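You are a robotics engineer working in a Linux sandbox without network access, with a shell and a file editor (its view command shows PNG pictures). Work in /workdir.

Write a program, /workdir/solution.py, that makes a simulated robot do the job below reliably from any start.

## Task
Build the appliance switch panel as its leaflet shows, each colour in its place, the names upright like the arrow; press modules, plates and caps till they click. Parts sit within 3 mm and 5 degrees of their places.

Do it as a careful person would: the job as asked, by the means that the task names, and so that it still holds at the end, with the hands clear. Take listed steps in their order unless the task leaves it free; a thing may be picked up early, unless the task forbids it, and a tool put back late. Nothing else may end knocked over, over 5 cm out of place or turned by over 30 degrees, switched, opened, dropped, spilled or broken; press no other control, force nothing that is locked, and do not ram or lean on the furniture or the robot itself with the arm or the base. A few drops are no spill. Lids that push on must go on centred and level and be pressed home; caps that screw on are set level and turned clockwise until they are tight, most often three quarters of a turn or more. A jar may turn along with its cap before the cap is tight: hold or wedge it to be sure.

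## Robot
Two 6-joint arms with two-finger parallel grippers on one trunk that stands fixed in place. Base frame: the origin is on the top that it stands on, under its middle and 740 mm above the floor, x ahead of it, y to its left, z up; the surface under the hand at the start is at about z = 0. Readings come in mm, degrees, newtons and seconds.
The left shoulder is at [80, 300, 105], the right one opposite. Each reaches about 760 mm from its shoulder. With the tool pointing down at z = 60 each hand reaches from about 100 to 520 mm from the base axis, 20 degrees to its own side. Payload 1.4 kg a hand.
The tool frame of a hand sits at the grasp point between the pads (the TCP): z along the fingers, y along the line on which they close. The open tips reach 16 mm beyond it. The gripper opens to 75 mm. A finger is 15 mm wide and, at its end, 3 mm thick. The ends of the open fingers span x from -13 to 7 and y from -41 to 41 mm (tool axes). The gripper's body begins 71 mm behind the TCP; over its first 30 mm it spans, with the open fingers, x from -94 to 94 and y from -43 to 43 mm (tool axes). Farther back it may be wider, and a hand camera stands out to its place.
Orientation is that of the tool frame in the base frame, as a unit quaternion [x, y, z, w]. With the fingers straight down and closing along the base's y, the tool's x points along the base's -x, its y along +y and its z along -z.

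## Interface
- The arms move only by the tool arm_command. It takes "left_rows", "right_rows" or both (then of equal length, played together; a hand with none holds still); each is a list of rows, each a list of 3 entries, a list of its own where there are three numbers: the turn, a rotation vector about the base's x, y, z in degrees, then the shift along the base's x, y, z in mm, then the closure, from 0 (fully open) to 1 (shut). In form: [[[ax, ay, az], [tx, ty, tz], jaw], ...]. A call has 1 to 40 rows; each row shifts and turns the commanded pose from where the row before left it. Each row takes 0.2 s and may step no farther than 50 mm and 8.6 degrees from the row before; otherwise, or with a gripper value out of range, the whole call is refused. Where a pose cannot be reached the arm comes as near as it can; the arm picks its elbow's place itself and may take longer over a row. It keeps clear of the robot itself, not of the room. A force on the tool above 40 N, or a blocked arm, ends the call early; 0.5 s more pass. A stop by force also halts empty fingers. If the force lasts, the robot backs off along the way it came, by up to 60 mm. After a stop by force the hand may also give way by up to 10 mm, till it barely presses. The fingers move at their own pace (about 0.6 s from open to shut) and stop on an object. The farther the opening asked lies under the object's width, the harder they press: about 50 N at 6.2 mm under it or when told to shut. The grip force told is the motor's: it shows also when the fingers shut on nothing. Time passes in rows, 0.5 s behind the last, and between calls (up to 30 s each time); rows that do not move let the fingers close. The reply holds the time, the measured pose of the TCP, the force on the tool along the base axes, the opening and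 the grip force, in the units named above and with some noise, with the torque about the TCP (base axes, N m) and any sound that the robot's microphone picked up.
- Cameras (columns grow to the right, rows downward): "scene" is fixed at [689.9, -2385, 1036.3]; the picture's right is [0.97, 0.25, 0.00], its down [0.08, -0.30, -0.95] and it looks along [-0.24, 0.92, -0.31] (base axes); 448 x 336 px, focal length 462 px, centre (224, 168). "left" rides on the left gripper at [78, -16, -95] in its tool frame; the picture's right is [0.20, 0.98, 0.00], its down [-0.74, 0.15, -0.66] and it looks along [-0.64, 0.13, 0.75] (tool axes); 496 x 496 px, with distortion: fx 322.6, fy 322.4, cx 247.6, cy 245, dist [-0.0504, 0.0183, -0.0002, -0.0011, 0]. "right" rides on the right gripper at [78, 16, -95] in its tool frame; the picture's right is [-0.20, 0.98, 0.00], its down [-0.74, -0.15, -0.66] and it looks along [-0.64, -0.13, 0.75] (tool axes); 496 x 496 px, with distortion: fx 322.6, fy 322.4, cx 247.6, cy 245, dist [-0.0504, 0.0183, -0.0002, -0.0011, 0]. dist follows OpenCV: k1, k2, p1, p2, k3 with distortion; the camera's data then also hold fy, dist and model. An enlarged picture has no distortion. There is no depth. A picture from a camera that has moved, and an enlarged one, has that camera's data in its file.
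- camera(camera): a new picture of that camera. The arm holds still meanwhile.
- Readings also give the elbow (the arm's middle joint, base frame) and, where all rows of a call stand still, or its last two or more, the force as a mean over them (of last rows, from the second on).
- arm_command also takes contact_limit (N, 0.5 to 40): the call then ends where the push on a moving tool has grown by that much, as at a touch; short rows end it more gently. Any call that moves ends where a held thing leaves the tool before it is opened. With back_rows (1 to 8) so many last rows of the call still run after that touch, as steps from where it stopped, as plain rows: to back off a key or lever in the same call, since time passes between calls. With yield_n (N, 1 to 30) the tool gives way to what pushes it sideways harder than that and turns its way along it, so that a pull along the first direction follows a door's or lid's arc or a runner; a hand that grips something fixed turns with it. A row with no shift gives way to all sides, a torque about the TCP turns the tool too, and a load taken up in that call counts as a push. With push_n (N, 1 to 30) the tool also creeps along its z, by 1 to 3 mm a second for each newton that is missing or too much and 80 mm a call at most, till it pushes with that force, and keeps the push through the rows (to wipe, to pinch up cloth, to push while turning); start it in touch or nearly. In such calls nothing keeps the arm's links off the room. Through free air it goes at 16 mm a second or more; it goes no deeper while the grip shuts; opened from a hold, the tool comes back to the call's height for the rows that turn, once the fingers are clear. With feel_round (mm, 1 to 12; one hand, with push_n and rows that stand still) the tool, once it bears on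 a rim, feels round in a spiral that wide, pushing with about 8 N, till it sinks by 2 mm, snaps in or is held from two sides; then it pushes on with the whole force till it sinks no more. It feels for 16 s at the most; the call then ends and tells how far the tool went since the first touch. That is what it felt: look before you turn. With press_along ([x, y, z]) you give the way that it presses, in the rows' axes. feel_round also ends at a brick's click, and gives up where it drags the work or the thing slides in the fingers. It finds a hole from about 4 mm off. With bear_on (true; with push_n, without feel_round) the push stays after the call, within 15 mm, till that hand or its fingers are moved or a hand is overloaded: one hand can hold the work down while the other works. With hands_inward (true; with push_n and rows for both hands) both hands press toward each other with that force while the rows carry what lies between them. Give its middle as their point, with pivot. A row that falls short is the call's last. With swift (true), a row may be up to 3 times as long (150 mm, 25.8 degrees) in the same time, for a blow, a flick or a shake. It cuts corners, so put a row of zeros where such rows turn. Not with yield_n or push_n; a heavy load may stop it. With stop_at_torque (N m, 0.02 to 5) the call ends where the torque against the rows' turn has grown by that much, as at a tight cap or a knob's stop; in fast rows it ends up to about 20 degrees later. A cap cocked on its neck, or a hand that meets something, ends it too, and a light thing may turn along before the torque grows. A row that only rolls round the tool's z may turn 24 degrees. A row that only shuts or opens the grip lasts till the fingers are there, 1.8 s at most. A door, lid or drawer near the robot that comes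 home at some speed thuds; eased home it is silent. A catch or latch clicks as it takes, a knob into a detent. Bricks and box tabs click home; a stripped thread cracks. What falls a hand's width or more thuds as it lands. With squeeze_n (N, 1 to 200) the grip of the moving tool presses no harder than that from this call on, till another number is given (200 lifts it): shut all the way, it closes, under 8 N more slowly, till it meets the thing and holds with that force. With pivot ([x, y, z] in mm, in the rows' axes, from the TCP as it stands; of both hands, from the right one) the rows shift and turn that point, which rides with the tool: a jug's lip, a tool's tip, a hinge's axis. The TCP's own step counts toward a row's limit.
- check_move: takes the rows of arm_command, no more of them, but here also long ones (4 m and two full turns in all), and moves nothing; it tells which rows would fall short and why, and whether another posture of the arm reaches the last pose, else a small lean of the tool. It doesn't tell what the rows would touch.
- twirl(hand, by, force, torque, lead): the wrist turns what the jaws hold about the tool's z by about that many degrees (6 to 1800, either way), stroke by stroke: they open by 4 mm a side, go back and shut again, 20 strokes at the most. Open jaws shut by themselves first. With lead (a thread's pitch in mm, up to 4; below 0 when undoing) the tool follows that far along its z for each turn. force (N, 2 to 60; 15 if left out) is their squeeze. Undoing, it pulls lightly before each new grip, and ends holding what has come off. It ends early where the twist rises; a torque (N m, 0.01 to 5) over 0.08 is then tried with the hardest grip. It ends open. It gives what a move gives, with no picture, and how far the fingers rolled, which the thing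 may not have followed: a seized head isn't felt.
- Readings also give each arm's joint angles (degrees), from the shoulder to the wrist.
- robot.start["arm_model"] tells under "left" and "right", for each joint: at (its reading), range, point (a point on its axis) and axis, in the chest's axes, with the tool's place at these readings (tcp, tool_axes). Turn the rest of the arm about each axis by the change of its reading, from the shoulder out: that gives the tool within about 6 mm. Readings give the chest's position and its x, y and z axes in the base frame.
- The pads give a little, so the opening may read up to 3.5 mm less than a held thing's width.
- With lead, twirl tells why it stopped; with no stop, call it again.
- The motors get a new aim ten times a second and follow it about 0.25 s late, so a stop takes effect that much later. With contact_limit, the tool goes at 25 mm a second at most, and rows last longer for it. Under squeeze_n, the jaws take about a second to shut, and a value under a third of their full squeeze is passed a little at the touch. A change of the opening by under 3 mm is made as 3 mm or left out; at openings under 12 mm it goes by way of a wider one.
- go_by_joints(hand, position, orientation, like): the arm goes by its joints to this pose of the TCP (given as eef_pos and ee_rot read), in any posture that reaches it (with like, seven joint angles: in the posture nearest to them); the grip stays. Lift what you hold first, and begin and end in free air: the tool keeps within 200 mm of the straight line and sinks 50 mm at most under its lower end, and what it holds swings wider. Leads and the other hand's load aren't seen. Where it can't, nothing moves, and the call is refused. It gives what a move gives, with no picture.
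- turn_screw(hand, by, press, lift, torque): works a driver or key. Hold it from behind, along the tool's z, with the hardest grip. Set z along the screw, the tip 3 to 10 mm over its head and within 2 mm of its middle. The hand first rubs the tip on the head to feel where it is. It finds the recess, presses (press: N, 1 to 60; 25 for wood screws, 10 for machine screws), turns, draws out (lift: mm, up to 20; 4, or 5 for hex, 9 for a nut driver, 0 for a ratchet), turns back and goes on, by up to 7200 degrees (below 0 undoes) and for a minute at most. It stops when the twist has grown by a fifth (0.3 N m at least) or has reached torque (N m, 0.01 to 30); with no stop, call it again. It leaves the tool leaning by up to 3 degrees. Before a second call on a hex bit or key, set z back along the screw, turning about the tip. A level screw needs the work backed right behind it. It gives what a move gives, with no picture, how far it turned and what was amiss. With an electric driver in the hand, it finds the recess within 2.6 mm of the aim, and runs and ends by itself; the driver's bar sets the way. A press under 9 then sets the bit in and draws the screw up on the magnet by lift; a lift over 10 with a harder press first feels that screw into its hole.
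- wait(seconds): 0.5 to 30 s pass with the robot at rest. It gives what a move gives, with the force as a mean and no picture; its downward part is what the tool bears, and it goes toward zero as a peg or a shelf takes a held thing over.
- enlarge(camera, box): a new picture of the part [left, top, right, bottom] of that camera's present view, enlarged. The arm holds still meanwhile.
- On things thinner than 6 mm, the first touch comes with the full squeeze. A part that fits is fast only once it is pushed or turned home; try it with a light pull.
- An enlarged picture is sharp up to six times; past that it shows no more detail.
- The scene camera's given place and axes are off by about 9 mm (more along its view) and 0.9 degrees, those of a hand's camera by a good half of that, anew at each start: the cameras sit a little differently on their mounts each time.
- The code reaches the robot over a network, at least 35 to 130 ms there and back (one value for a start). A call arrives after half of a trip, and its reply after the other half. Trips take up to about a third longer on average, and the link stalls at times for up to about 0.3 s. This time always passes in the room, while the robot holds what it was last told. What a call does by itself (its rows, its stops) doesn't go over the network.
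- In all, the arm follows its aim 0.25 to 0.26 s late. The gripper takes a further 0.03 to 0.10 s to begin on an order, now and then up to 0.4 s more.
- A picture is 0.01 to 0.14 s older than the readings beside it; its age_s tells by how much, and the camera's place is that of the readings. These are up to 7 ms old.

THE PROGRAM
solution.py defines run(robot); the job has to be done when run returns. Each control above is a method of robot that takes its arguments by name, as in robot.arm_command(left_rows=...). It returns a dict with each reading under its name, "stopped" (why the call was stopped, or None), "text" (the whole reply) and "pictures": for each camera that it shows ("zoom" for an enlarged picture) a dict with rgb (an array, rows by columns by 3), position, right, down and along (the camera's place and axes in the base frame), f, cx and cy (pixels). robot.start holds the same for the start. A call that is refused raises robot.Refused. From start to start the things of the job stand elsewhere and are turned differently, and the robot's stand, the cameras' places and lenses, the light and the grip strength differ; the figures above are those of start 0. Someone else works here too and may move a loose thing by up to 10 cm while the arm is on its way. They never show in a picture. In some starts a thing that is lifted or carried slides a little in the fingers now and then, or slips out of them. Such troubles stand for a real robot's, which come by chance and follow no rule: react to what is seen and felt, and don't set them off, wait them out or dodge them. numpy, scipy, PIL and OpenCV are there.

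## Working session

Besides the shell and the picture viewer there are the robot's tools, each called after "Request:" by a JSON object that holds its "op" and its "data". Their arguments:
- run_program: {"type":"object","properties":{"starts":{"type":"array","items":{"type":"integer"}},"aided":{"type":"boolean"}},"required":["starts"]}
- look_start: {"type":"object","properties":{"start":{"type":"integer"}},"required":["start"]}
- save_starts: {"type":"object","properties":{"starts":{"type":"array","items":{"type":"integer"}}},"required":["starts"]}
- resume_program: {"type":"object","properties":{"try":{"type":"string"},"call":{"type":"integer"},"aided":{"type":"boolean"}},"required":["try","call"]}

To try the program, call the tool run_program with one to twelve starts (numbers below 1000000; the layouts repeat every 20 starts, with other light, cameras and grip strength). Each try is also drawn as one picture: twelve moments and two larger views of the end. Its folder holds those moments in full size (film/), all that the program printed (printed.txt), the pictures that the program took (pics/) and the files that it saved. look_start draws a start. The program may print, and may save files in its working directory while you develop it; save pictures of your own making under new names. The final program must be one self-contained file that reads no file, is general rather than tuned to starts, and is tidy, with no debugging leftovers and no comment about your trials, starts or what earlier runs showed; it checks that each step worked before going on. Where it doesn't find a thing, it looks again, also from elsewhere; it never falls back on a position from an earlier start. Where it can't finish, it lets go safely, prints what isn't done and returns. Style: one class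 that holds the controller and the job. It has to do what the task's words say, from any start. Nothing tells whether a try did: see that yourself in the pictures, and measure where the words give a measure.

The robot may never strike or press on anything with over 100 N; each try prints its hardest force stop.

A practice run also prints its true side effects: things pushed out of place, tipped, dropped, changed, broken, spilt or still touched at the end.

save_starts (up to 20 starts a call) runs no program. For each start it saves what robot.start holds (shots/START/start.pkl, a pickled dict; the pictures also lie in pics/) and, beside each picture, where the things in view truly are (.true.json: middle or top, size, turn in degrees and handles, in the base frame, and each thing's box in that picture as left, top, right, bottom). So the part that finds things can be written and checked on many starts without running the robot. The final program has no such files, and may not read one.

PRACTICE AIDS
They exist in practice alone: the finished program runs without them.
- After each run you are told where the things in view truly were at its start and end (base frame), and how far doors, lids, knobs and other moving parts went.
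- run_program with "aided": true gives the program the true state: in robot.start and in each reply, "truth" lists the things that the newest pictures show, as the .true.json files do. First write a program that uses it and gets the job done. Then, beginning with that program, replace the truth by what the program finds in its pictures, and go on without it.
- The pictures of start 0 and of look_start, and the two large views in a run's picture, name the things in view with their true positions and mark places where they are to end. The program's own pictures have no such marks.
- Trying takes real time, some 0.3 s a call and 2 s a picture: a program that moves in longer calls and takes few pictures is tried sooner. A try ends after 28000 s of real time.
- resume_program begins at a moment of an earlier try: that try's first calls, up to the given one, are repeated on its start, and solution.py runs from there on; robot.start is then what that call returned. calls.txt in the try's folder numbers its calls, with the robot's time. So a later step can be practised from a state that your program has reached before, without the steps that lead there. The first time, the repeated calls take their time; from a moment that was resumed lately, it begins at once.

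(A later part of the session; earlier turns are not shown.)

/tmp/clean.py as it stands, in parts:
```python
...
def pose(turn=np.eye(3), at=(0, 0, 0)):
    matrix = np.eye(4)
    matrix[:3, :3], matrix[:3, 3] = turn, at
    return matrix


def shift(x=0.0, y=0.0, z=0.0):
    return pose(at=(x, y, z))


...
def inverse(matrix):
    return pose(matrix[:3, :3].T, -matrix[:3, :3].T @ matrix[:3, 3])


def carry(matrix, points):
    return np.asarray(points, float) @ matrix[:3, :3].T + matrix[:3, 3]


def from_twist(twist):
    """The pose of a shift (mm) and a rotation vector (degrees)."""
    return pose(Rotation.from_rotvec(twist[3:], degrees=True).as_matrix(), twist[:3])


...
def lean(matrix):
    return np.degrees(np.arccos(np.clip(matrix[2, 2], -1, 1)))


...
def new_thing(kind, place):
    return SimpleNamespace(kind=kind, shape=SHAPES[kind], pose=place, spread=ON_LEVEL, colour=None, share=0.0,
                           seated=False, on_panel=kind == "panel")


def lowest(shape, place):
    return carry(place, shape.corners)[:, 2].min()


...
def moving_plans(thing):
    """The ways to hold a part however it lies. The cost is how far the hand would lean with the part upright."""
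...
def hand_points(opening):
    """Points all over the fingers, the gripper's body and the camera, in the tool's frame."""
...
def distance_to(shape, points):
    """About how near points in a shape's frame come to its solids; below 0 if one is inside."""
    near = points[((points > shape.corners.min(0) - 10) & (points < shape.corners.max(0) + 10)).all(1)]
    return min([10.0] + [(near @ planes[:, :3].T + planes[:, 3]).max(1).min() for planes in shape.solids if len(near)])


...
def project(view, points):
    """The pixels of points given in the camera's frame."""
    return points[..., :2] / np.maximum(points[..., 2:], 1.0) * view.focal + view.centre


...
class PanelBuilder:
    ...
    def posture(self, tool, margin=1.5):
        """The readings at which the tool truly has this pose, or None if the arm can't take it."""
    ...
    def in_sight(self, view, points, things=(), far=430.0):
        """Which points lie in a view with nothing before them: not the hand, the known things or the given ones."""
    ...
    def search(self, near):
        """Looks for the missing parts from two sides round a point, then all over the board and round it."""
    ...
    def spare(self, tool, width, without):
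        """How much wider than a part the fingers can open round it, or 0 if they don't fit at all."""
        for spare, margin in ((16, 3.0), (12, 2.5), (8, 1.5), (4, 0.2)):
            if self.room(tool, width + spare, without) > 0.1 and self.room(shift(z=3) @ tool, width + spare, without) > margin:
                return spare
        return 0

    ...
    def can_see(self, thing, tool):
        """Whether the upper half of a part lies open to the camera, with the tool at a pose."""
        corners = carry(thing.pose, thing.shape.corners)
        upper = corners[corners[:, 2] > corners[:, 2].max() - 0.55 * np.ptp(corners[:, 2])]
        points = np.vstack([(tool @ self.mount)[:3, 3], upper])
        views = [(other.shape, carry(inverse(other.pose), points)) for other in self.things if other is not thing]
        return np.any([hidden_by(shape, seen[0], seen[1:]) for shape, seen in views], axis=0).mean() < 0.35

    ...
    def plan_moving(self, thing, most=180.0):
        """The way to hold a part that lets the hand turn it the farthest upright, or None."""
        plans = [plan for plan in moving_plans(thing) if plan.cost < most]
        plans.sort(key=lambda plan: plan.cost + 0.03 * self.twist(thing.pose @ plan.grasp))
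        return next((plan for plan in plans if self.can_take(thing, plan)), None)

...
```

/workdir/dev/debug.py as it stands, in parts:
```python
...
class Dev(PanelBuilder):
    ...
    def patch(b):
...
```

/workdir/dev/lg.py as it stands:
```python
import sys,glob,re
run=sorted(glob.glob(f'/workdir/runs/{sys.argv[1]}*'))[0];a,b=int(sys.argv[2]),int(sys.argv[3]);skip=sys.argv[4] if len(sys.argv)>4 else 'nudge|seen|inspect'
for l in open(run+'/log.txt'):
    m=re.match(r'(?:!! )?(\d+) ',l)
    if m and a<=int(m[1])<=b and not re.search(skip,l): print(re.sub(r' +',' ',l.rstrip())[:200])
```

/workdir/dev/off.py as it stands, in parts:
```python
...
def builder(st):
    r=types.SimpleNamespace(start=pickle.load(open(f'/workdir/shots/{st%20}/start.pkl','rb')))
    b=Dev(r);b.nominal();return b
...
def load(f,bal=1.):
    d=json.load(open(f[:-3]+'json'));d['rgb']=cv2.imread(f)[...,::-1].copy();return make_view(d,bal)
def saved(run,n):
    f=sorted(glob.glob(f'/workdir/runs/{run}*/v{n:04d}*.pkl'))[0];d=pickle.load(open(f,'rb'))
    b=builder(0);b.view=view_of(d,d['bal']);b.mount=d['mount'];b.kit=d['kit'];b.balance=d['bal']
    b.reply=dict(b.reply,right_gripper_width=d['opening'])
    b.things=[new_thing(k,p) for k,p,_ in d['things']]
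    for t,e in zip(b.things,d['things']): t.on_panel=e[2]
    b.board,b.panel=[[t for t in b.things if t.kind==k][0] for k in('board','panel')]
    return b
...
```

Request:
{"op": "run_program", "data": {"starts": [300,301,302,303]}}

```text
start 300: the program ran to its end; ended at 528 s after 440 calls; force stops 3, the hardest at 43 N; side effects: none; picture: runs/030_start300/film.png
truly, at the start (base frame, mm): grid frame middle [219.0, -14.0, 24.0], turned -45.0 degrees; grid frame middle [158.0, -75.0, 24.0], turned -45.0 degrees; front plate middle [622.0, -417.0, 26.0], turned -45.0 degrees; front plate middle [561.0, -478.0, 26.0], turned -45.0 degrees; red switch module middle [495.0, -537.0, 31.0], turned -45.0 degrees; fuse holder middle [184.0, -226.0, 31.0], turned -45.0 degrees; yellow switch module middle [410.0, -453.0, 31.0], turned -45.0 degrees; green switch module middle [537.0, -580.0, 31.0], turned -45.0 degrees; blue switch module middle [453.0, -495.0, 31.0], turned -45.0 degrees; tiled switch panel middle [357.0, -279.0, 42.0], turned -45.0 degrees; switch panel leaflet middle [536.0, -90.0, 133.0], turned -48.0 degrees; switch kit board middle [357.0, -279.0, 13.0], turned -45.0 degrees
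truly, at the end (base frame, mm): grid frame middle [219.0, -14.0, 24.0], turned -45.0 degrees; grid frame middle [329.0, -307.0, 70.0], turned -45.0 degrees; red three amp fuse middle [285.0, -118.0, 28.0], turned -45.0 degrees; front plate middle [329.0, -308.0, 79.0], turned -45.0 degrees; front plate middle [562.0, -478.0, 26.0], turned -45.0 degrees; red switch module middle [495.0, -537.0, 31.0], turned -45.0 degrees; fuse holder middle [184.0, -226.0, 31.0], turned -45.0 degrees; fuse cap middle [457.0, -410.0, 20.0], turned -45.0 degrees; yellow switch module middle [410.0, -453.0, 31.0], turned -45.0 degrees; fuse holder middle [359.0, -337.0, 70.0], turned -45.0 degrees; fuse cap middle [359.0, -337.0, 97.0], turned -48.0 degrees; green switch module middle [537.0, -580.0, 31.0], turned -45.0 degrees; fuse holder middle [99.0, -141.0, 31.0], turned -45.0 degrees; fuse cap middle [518.0, -349.0, 20.0], turned -45.0 degrees; blue switch module middle [453.0, -495.0, 31.0], turned -45.0 degrees; fuse holder middle [57.0, -99.0, 31.0], turned -45.0 degrees
201 SLIPPED black fuse 4 [-165.   99.   56.]
201 AGAIN black fuse 4 [array([-165.,   99.,   56.])]
212 found fuse black [-165.   99.   15.   -0.    0.    0.] 0.92 False
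288 SLIPPED cap 4 [163.  22.  52.]
288 AGAIN cap 4 [array([163.,  22.,  52.])]
299 found cap None [165.  22.  12.  -0.  -0. -56.] 0.94 False
352 again holder 4
!! 373 arm_command 440.4 stopped in row 3 (right hand): the force on the tool passed its limit at 42 N (the readings are from after the stop); the commanded pose is now the measured one []
382 again plate 2
!! 400 arm_command 476.9 stopped in row 3 (right hand): the force on the tool passed its limit at 41 N (the readings are from after the stop); the commanded pose is now the measured one []
409 again cap 4
!! 427 arm_command 510.5 stopped in row 3 (right hand): the force on the tool passed its limit at 43 N (the readings are from after the stop); the commanded pose is now the measured one []
END placed 5 calls 440 pics 169 clock 527.9 real 693 cpu 100

start 301: the program ran to its end; ended at 598 s after 511 calls; force stops 3, the hardest at 43 N; side effects: none; picture: runs/030_start301/film.png
truly, at the start (base frame, mm): grid frame middle [219.0, -14.0, 24.0], turned -45.0 degrees; grid frame middle [158.0, -75.0, 24.0], turned -45.0 degrees; front plate middle [622.0, -417.0, 26.0], turned -45.0 degrees; front plate middle [561.0, -478.0, 26.0], turned -45.0 degrees; red switch module middle [495.0, -537.0, 31.0], turned -45.0 degrees; fuse holder middle [184.0, -226.0, 31.0], turned -45.0 degrees; yellow switch module middle [410.0, -453.0, 31.0], turned -45.0 degrees; fuse holder middle [141.0, -184.0, 31.0], turned -45.0 degrees; green switch module middle [537.0, -580.0, 31.0], turned -45.0 degrees; fuse holder middle [99.0, -141.0, 31.0], turned -45.0 degrees; blue switch module middle [453.0, -495.0, 31.0], turned -45.0 degrees; fuse holder middle [57.0, -99.0, 31.0], turned -45.0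 degrees; tiled switch panel middle [357.0, -279.0, 42.0], turned -45.0 degrees; switch kit board middle [357.0, -279.0, 13.0], turned -45.0 degrees; switch panel leaflet middle [542.0, -88.0, 133.0], turned -46.0 degrees
truly, at the end (base frame, mm): grid frame middle [329.0, -308.0, 70.0], turned -45.0 degrees; grid frame middle [385.0, -251.0, 70.0], turned -45.0 degrees; red three amp fuse middle [285.0, -118.0, 28.0], turned -45.0 degrees; front plate middle [622.0, -417.0, 26.0], turned -45.0 degrees; front plate middle [562.0, -478.0, 26.0], turned -45.0 degrees; red switch module middle [495.0, -537.0, 31.0], turned -45.0 degrees; fuse holder middle [184.0, -226.0, 31.0], turned -45.0 degrees; fuse cap middle [359.0, -337.0, 97.0], turned -43.0 degrees; yellow switch module middle [410.0, -453.0, 31.0], turned -45.0 degrees; fuse holder middle [359.0, -337.0, 70.0], turned -45.0 degrees; fuse cap middle [487.0, -380.0, 20.0], turned -45.0 degrees; green switch module middle [537.0, -580.0, 31.0], turned -45.0 degrees; fuse holder middle [99.0, -141.0, 31.0], turned -45.0 degrees; fuse cap middle [518.0, -349.0, 20.0], turned -45.0 degrees; blue switch module middle [415.0, -281.0, 70.0], turned -45.0 degrees; fuse holder middle [57.0, -99.0, 31.0], turned -45.0 degrees
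282 SLIPPED black fuse 4 [-141.   95.   57.]
282 AGAIN black fuse 4 [array([-141.,   95.,   57.])]
294 found fuse black [-141.   95.   12.    0.   -0.  -10.] 0.87 False
361 SLIPPED cap 4 [171. -17.  58.]
361 AGAIN cap 4 [array([171., -17.,  58.])]
373 found cap None [172. -18.  12.   0.  -0. -61.] 0.9 False
420 again blue switch 4
!! 437 arm_command 504.3 stopped in row 3 (right hand): the force on the tool passed its limit at 43 N (the readings are from after the stop); the commanded pose is now the measured one []
446 again holder 4
!! 470 arm_command 545.7 stopped in row 2 (right hand): the force on the tool passed its limit at 42 N (the readings are from after the stop); the commanded pose is now the measured one []
479 again cap 4
!! 497 arm_command 580.5 stopped in row 3 (right hand): the force on the tool passed its limit at 42 N (the readings are from after the stop); the commanded pose is now the measured one []
END placed 6 calls 511 pics 198 clock 598.1 real 849 cpu 119

start 302: the program ran to its end; ended at 547 s after 472 calls; force stops 2, the hardest at 43 N; side effects: none; picture: runs/030_start302/film.png
truly, at the start (base frame, mm): grid frame middle [219.0, -14.0, 24.0], turned -45.0 degrees; grid frame middle [158.0, -75.0, 24.0], turned -45.0 degrees; front plate middle [622.0, -417.0, 26.0], turned -45.0 degrees; front plate middle [561.0, -478.0, 26.0], turned -45.0 degrees; red switch module middle [495.0, -537.0, 31.0], turned -45.0 degrees; fuse holder middle [184.0, -226.0, 31.0], turned -45.0 degrees; yellow switch module middle [410.0, -453.0, 31.0], turned -45.0 degrees; green switch module middle [537.0, -580.0, 31.0], turned -45.0 degrees; blue switch module middle [453.0, -495.0, 31.0], turned -45.0 degrees; switch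 panel leaflet middle [523.0, -68.0, 133.0], turned -46.0 degrees; tiled switch panel middle [357.0, -279.0, 42.0], turned -45.0 degrees; switch kit board middle [357.0, -279.0, 13.0], turned -45.0 degrees
truly, at the end (base frame, mm): grid frame middle [219.0, -14.0, 24.0], turned -45.0 degrees; grid frame middle [329.0, -308.0, 70.0], turned -45.0 degrees; red three amp fuse middle [285.0, -118.0, 28.0], turned -45.0 degrees; front plate middle [622.0, -417.0, 26.0], turned -45.0 degrees; front plate middle [561.0, -478.0, 26.0], turned -45.0 degrees; red switch module middle [495.0, -537.0, 31.0], turned -45.0 degrees; fuse holder middle [184.0, -226.0, 31.0], turned -45.0 degrees; fuse cap middle [457.0, -410.0, 20.0], turned -45.0 degrees; yellow switch module middle [410.0, -453.0, 31.0], turned -45.0 degrees; fuse holder middle [359.0, -337.0, 70.0], turned -45.0 degrees; fuse cap middle [504.0, -418.0, 19.0], turned 104.0 degrees; green switch module middle [537.0, -580.0, 31.0], turned -45.0 degrees; fuse holder middle [99.0, -141.0, 31.0], turned -45.0 degrees; fuse cap middle [518.0, -349.0, 20.0], turned -45.0 degrees; blue switch module middle [453.0, -495.0, 31.0], turned -45.0 degrees; fuse cap middle [359.0, -337.0, 97.0], turned -42.0 degrees
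132 SLIPPED holder 4 [-221.  -83.   71.]
132 AGAIN holder 4 [array([-221.,  -83.,   71.])]
142 found holder None [-230.  -92.   12.    0.   -0.    7.] 0.82 False
223 SLIPPED black fuse 4 [-191.   93.   58.]
223 AGAIN black fuse 4 [array([-191.,   93.,   58.])]
235 found fuse black [-191.   94.   12.    0.   -0.   -2.] 0.8 False
315 SLIPPED cap 4 [168.  -2.  80.]
315 AGAIN cap 4 [array([168.,  -2.,  80.])]
328 found cap None [205.  12.  19.  46. -81.  46.] 0.76 False
328 AGAIN cap 4 [array([205.,  12.,  19.]), array([163., -22.,  12.]), array([163.,  64.,  12.]), array([163., 107.,  12.])]
338 found cap None [162. -22.  12.  -0.   0. -59.] 0.88 False
339 found cap None [162.  64.  12.   0.   0. -59.] 0.89 False
348 found cap None [162. 107.  12.  -0.   0. -59.] 0.89 False
359 found cap None [206.  12.  19.  44. -82.  44.] 0.75 False
411 again holder 4
!! 434 arm_command 497.1 stopped in row 3 (right hand): the force on the tool passed its limit at 42 N (the readings are from after the stop); the commanded pose is now the measured one []
443 again cap 4
!! 459 arm_command 530.2 stopped in row 3 (right hand): the force on the tool passed its limit at 43 N (the readings are from after the stop); the commanded pose is now the measured one []
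END placed 4 calls 472 pics 188 clock 546.9 real 734 cpu 143

start 303: the program ran to its end; ended at 1038 s after 930 calls; force stops 2, the hardest at 43 N; side effects: none; picture: runs/030_start303/film.png
truly, at the start (base frame, mm): grid frame middle [219.0, -14.0, 24.0], turned -45.0 degrees; front plate middle [622.0, -417.0, 26.0], turned -45.0 degrees; front plate middle [561.0, -478.0, 26.0], turned -45.0 degrees; red switch module middle [495.0, -537.0, 31.0], turned -45.0 degrees; yellow switch module middle [410.0, -453.0, 31.0], turned -45.0 degrees; green switch module middle [537.0, -580.0, 31.0], turned -45.0 degrees; blue switch module middle [453.0, -495.0, 31.0], turned -45.0 degrees; switch panel leaflet middle [500.0, -54.0, 133.0], turned -45.0 degrees; tiled switch panel middle [357.0, -279.0, 42.0], turned -45.0 degrees; switch kit board middle [357.0, -279.0, 13.0], turned -45.0 degrees
truly, at the end (base frame, mm): grid frame middle [329.0, -308.0, 70.0], turned -45.0 degrees; grid frame middle [158.0, -75.0, 24.0], turned -45.0 degrees; red three amp fuse middle [285.0, -118.0, 28.0], turned -45.0 degrees; black five amp fuse middle [392.0, -161.0, 15.0], turned -105.0 degrees; front plate middle [622.0, -417.0, 26.0], turned -45.0 degrees; front plate middle [561.0, -478.0, 26.0], turned -45.0 degrees; red switch module middle [495.0, -537.0, 31.0], turned -45.0 degrees; fuse holder middle [227.0, -210.0, 31.0], turned -46.0 degrees; fuse cap middle [457.0, -410.0, 20.0], turned -45.0 degrees; yellow switch module middle [410.0, -453.0, 31.0], turned -45.0 degrees; fuse holder middle [359.0, -337.0, 70.0], turned -45.0 degrees; fuse cap middle [359.0, -337.0, 97.0], turned -70.0 degrees; green switch module middle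 [537.0, -580.0, 31.0], turned -45.0 degrees; fuse holder middle [99.0, -141.0, 31.0], turned -45.0 degrees; fuse cap middle [518.0, -349.0, 20.0], turned -45.0 degrees; blue switch module middle [453.0, -495.0, 31.0], turned -45.0 degrees
!! 163 arm_command 201.3 None ['heard: thud']
164 SLIPPED black fuse 4 [-74. 100.  98.]
164 AGAIN black fuse 4 [array([-74., 100.,  98.])]
244 review holder [-160.  -85.] 0.06
245 found holder None [-141.  -42.   12.    0.    0.   -1.] 0.78 False
351 AGAIN black fuse 4 [array([-165.,   63.,   15.]), array([-165.,   -9.,   15.]), array([-165.,   27.,   15.])]
361 found fuse red [-165.   63.   15.   -0.    0.    0.] 0.84 False
362 found fuse red [-165.   27.   15.   -0.    0.    0.] 0.84 False
363 found fuse black [-165.   -9.   15.   -0.    0.    0.] 0.87 False
624 SLIPPED cap 4 [95. 23. 96.]
624 AGAIN cap 4 [array([95., 23., 96.])]
635 found cap None [111.  36.  34.  -0.   0. -49.] 0.89 False
870 again holder 4
!! 887 arm_command 981.0 stopped in row 3 (right hand): the force on the tool passed its limit at 42 N (the readings are from after the stop); the commanded pose is now the measured one []
896 again cap 4
!! 916 arm_command 1019.5 stopped in row 3 (right hand): the force on the tool passed its limit at 43 N (the readings are from after the stop); the commanded pose is now the measured one []
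END placed 4 calls 930 pics 540 clock 1038.0 real 1500 cpu 447
```

```bash
cd /workdir/dev; cat > g13.py <<'EOF'
from off import *
import collections
r=sorted(glob.glob('/workdir/runs/030_start302/state_*'));print([x[-22:] for x in r])
d=pickle.load(open([x for x in r if 'lost' in x][-1],'rb'))
b=builder(0);b.__dict__.update(d);b.patch();b.can_reach=lambda a:True
t=new_thing('cap',from_twist(np.array([205,12,19,46,-81,46.])));b.things.append(t)
print(t.pose.round(2),carry(t.pose,(0,0,8)))
c=collections.Counter()
for p in moving_plans(t):
    tool=t.pose@p.grasp
    c[(p.width,b.posture(tool,4) is not None,b.posture(shift(z=12)@tool,2) is not None,b.can_see(t,tool),b.spare(tool,p.width,t))]+=1
for k,v in sorted(c.items()): print(k,v)
print(b.plan_moving(t))
EOF
python3 g13.py; python3 lg.py 030_start302 315 362 'nudge|seen|inspect|rival|review'; python3 lg.py 030_start303 160 250 'nudge|inspect|review'| head -40
```

```text
['tate_0053_surveyed.pkl', '/state_0097_placed.pkl', '02/state_0132_lost.pkl', '/state_0194_placed.pkl', '02/state_0223_lost.pkl', '/state_0282_placed.pkl', '02/state_0315_lost.pkl', '02/state_0325_lost.pkl', '/state_0409_placed.pkl']
[[  0.    -0.86  -0.51 205.  ]
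 [  0.     0.51  -0.86  12.  ]
 [  1.     0.     0.    19.  ]
 [  0.     0.     0.     1.  ]] [200.89   5.14  19.02]
(15.0, False, False, np.False_, 0) 4
(15.0, False, False, np.True_, 0) 19
(15.0, True, True, np.False_, 0) 1
(15.0, True, True, np.True_, 0) 6
(16.0, False, False, np.False_, 0) 5
(16.0, False, False, np.True_, 0) 10
(16.0, False, True, np.True_, 0) 1
(16.0, True, True, np.True_, 0) 14
None
315 SLIPPED cap 4 [168. -2. 80.]
315 AGAIN cap 4 [array([168., -2., 80.])]
322 panel [-0.06 -0.03 0. 0. -0. -0.05] 0.87
328 found cap None [205. 12. 19. 46. -81. 46.] 0.76 False
328 AGAIN cap 4 [array([205., 12., 19.]), array([163., -22., 12.]), array([163., 64., 12.]), array([163., 107., 12.])]
333 panel [ 0.02 -0.15 0. 0. 0. -0.02] 0.85
338 found cap None [162. -22. 12. -0. 0. -59.] 0.88 False
339 found cap None [162. 64. 12. 0. 0. -59.] 0.89 False
348 found cap None [162. 107. 12. -0. 0. -59.] 0.89 False
359 found cap None [206. 12. 19. 44. -82. 44.] 0.75 False
360 part cap 4 [162. 107. 12. -0. 0. -59.] [-160. 105. -36. -3. -10. -31.] 15.0 16 300
!! 163 arm_command 201.3 None ['heard: thud']
164 SLIPPED black fuse 4 [-74. 100. 98.]
164 AGAIN black fuse 4 [array([-74., 100., 98.])]
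169 panel [-0.14 0.12 0. 0. -0. 0.01] 0.88
173 seen fuse [-147. 77. 12. -0. 0. -19.] 0.45 False
173 seen fuse [-147. 47. 12. -0. 0. -19.] 0.51 False
173 seen fuse [ 90. 162. 3. -0. -90. -0.] 0.51 False
173 seen fuse [-96. 68. 37. 70. -69. 70.] 0.41 False
174 rival fuse [-164. 97. 15. 0. 0. -0.] 0.11 False
175 rival fuse [-150. 47. 12. -0. 0. -19.] 0.34 False
176 rival fuse [ 91. 161. 3. -0. -90. -0.] 0.3 False
177 rival fuse [-146. 75. 12. -0. 0. -19.] 0.2 False
178 rival fuse [-96. 68. 37. 70. -69. 70.] 0.26 False
182 seen fuse [ 28. 174. 12. -2. -4. -19.] 0.51 True
182 seen fuse [-206. 143. -0. 0. 0. -19.] 0.46 False
182 seen fuse [-89. 61. 34. 0. -0. -19.] 0.44 False
182 seen fuse [-57. 35. 34. 0. -0. -19.] 0.46 False
182 seen fuse [-55. 21. 66. -1. 5. -21.] 0.43 True
182 seen fuse [-135. -24. 29. -0. -90. -0.] 0.49 False
182 seen fuse [-144. -31. 15. -0. -90. -0.] 0.39 False
182 seen fuse [-95. 68. 37. 70. -69. 70.] 0.4 False
183 rival fuse [-162. 97. 15. 0. 0. -0.] 0.11 False
184 rival fuse [ 29. 174. 12. -3. -6. -19.] 0.49 True
185 rival fuse [-134. -25. 29. -1. -90. -1.] 0.49 False
186 rival fuse [-59. 35. 34. 0. -0. -19.] 0.25 False
186 rival fuse [-56. 21. 66. -1. 6. -21.] 0.4 True
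187 rival fuse [-206. 143. -0. 0. 0. -19.] 0.0 False
188 rival fuse [-89. 61. 34. 0. -0. -19.] 0.33 False
188 rival fuse [-93. 68. 37. 69. -69. 69.] 0.24 False
189 rival fuse [-143. -31. 15. -1. -90. -1.] 0.32 False
193 seen fuse [-151. 89. 26. -0. -0. -12.] 0.39 False
193 seen fuse [-147. 72. 12. -0. -0. -12.] 0.43 False
193 seen fuse [-147. 32. 12. 0. -0. -12.] 0.47 False
193 seen fuse [-102. 59. 34. -0. -0. -12.] 0.39 False
193 seen fuse [-49. 162. 3. -2. -90. -2.] 0.39 False
193 seen fuse [-74. 106. 15. -2. -90. -2.] 0.41 False
193 seen fuse [-24. 162. 3. -1. -90. -1.] 0.42 False
193 seen fuse [-95. 68. 37. 68. -70. 68.] 0.43 False
194 rival fuse [-165. 98. 15. 0. 0. -0.] 0.13 False
195 rival fuse [-150. 31. 12. 0. -0. -12.] 0.22 False
```

```bash
cd /workdir/dev; sed -i 's/\[205,12,19,46,-81,46.\]/[205,12,19.45,46,-81,46.]/' g13.py; python3 g13.py | tail -12; python3 - <<'EOF'
from off import *
d=pickle.load(open('/workdir/runs/030_start302/state_0409_placed.pkl','rb'))
for t in d['things']:
    if t.kind=='cap': print(t.pose.round(2),t.colour,lowest(t.shape,t.pose))
EOF
```

```text
 [  0.     0.51  -0.86  12.  ]
 [  1.     0.     0.    19.45]
 [  0.     0.     0.     1.  ]] [200.89   5.14  19.47]
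(15.0, False, False, np.False_, 0) 3
(15.0, False, False, np.True_, 0) 20
(15.0, True, True, np.False_, 0) 1
(15.0, True, True, np.True_, 0) 6
(16.0, False, False, np.False_, 0) 5
(16.0, False, False, np.True_, 0) 10
(16.0, False, True, np.True_, 0) 1
(16.0, True, True, np.True_, 0) 14
None
[[ -0.    -0.84  -0.55 205.52]
 [ -0.     0.55  -0.84  12.08]
 [  1.    -0.    -0.    19.45]
 [  0.     0.     0.     1.  ]] None 11.999979433519565
[[  1.    -0.    -0.    42.01]
 [  0.     1.     0.   -40.05]
 [  0.    -0.     1.    89.  ]
 [  0.     0.     0.     1.  ]] None 88.99901845829721
[[  0.51   0.86   0.   162.47]
 [ -0.86   0.51  -0.    63.8 ]
 [ -0.    -0.     1.    12.  ]
 [  0.     0.     0.     1.  ]] None 11.999886293517202
[[  0.51   0.86   0.   162.5 ]
 [ -0.86   0.51   0.   -22.23]
 [  0.    -0.     1.    12.  ]
 [  0.     0.     0.     1.  ]] None 11.999931665598579
```

```bash
cd /workdir/dev; cat >> g13.py <<'EOF'
for p in moving_plans(t):
    tool=t.pose@p.grasp
    if b.posture(tool,4) is None: continue
    pts=carry(tool,hand_points(p.width+4))
    ds=[(round(distance_to(o.shape,carry(inverse(o.pose),pts)),1),o.kind,o.pose[:2,3].round()) for o in b.things if o is not t]
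    print(p.width,round(p.cost),round(180-lean(tool)),tool[:3,2].round(2),sorted(ds,key=lambda x:x[0])[:2])
EOF
python3 g13.py | tail -22
```

```text
None
15.0 51 39 [ 0.32  0.54 -0.78] [(np.float64(-9.4), 'panel', array([0., 0.])), (np.float64(-3.5), 'plate', array([285.,   4.]))]
15.0 54 36 [ 0.3   0.5  -0.81] [(np.float64(-6.3), 'panel', array([0., 0.])), (np.float64(-3.6), 'plate', array([285.,   4.]))]
15.0 60 30 [ 0.25  0.43 -0.87] [(np.float64(-3.9), 'plate', array([285.,   4.])), (np.float64(-1.7), 'switch', array([159., -85.]))]
15.0 66 24 [ 0.21  0.35 -0.91] [(np.float64(-4.8), 'plate', array([285.,   4.])), (np.float64(0.9), 'board', array([0., 0.]))]
15.0 72 18 [ 0.16  0.26 -0.95] [(np.float64(-5.7), 'plate', array([285.,   4.])), (np.float64(0.9), 'board', array([0., 0.]))]
15.0 78 12 [ 0.1   0.18 -0.98] [(np.float64(-4.9), 'plate', array([285.,   4.])), (np.float64(0.9), 'board', array([0., 0.]))]
15.0 84 6 [ 0.05  0.09 -0.99] [(np.float64(-5.5), 'plate', array([285.,   4.])), (np.float64(0.4), 'board', array([0., 0.]))]
16.0 91 0 [-0. -0. -1.] [(np.float64(-5.4), 'plate', array([285.,   4.])), (np.float64(-0.2), 'board', array([0., 0.]))]
16.0 91 6 [ 0.09 -0.06 -0.99] [(np.float64(-5.5), 'plate', array([285.,   4.])), (np.float64(0.4), 'board', array([0., 0.]))]
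16.0 91 12 [ 0.18 -0.11 -0.98] [(np.float64(-1.1), 'plate', array([285.,   4.])), (np.float64(2.3), 'board', array([0., 0.]))]
16.0 91 12 [ 0.18 -0.11 -0.98] [(np.float64(-4.9), 'plate', array([285.,   4.])), (np.float64(1.3), 'board', array([0., 0.]))]
16.0 91 18 [ 0.26 -0.16 -0.95] [(np.float64(-1.2), 'plate', array([285.,   4.])), (np.float64(1.8), 'board', array([0., 0.]))]
16.0 91 18 [ 0.26 -0.16 -0.95] [(np.float64(-5.9), 'plate', array([285.,   4.])), (np.float64(1.3), 'board', array([0., 0.]))]
16.0 91 24 [ 0.35 -0.21 -0.91] [(np.float64(-1.0), 'plate', array([285.,   4.])), (np.float64(1.3), 'board', array([0., 0.]))]
16.0 91 24 [ 0.35 -0.21 -0.91] [(np.float64(-4.8), 'plate', array([285.,   4.])), (np.float64(1.3), 'board', array([0., 0.]))]
16.0 91 30 [ 0.43 -0.26 -0.87] [(np.float64(-0.8), 'plate', array([285.,   4.])), (np.float64(1.0), 'board', array([0., 0.]))]
16.0 91 30 [ 0.43 -0.26 -0.87] [(np.float64(-3.8), 'plate', array([285.,   4.])), (np.float64(1.0), 'board', array([0., 0.]))]
16.0 91 36 [ 0.5  -0.3  -0.81] [(np.float64(-6.6), 'panel', array([0., 0.])), (np.float64(-1.3), 'plate', array([285.,   4.]))]
16.0 91 36 [ 0.5  -0.3  -0.81] [(np.float64(-6.6), 'panel', array([0., 0.])), (np.float64(-3.0), 'plate', array([285.,   4.]))]
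16.0 91 39 [ 0.54 -0.32 -0.78] [(np.float64(-9.3), 'panel', array([0., 0.])), (np.float64(-1.2), 'plate', array([285.,   4.]))]
16.0 91 39 [ 0.54 -0.32 -0.78] [(np.float64(-9.3), 'panel', array([0., 0.])), (np.float64(-2.7), 'plate', array([285.,   4.]))]
```

```bash
cd /workdir/dev; ls ../runs/030_start303/ | grep -E "^(o0[123]|v0[12])" | tr '\n' ' '; cat ov.py; python3 - <<'EOF'
from off import *
import os
for f in sorted(glob.glob('/workdir/runs/030_start303/v0[123]*search.pkl')):
    n=int(os.path.basename(f)[1:5]);b=saved('030_start303',n);v=b.view
    p=np.array([[-58.7,108,17.]]);print(n,v.camera[:3,3].round(),b.in_sight(v,p),project(v,carry(inverse(v.camera),p)).round(),np.linalg.norm(p-v.camera[:3,3]).round())
EOF
```

```text
o0105_closed.jpg o0111_arrived.jpg o0123_hover.jpg o0139_sits.jpg o0159_closed.jpg o0173_search.jpg o0182_search.jpg o0193_search.jpg o0205_search.jpg o0218_search.jpg o0233_search.jpg o0244_search.jpg o0245_found.jpg o0251_search.jpg o0260_search.jpg o0268_search.jpg o0281_search.jpg o0290_search.jpg o0300_search.jpg o0310_search.jpg o0324_search.jpg o0329_search.jpg o0340_search.jpg o0349_search.jpg o0360_search.jpg o0361_found.jpg o0362_found.jpg o0363_found.jpg o0377_search.jpg o0394_search.jpg import sys,glob,cv2,numpy as np
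run=sorted(glob.glob(f'/workdir/runs/{sys.argv[1]}*'))[0]
fs=[sorted(glob.glob(f'{run}/o{int(n):04d}*'))[0] for n in sys.argv[2].split(',')]
cols=int(sys.argv[3]) if len(sys.argv)>3 else 3
S=int(sys.argv[4]) if len(sys.argv)>4 else 600
ims=[]
for f in fs:
    im=cv2.imread(f)
    if len(sys.argv)>5:
        a=[int(x) for x in sys.argv[5].split(',')];im=im[a[1]:a[3],a[0]:a[2]]
    im=cv2.resize(im,(S,S*im.shape[0]//im.shape[1]),interpolation=cv2.INTER_AREA);cv2.putText(im,f.split('/')[-1][1:-4],(5,20),0,.7,(0,255,255),2);ims.append(im)
while len(ims)%cols: ims.append(ims[0]*0)
cv2.imwrite('/tmp/m.png',np.vstack([np.hstack(ims[i:i+cols]) for i in range(0,len(ims),cols)]))
```

```bash
cd /workdir/dev; ls ../runs/030_start303/*.pkl | xargs -n1 basename | tr '\n' ' '; python3 ov.py 030_start303 173,182,193,205 2 700
```

```text
state_0042_surveyed.pkl state_0083_placed.pkl state_0137_placed.pkl state_0164_lost.pkl state_0348_lost.pkl state_0597_placed.pkl state_0624_lost.pkl state_0868_placed.pkl 
```

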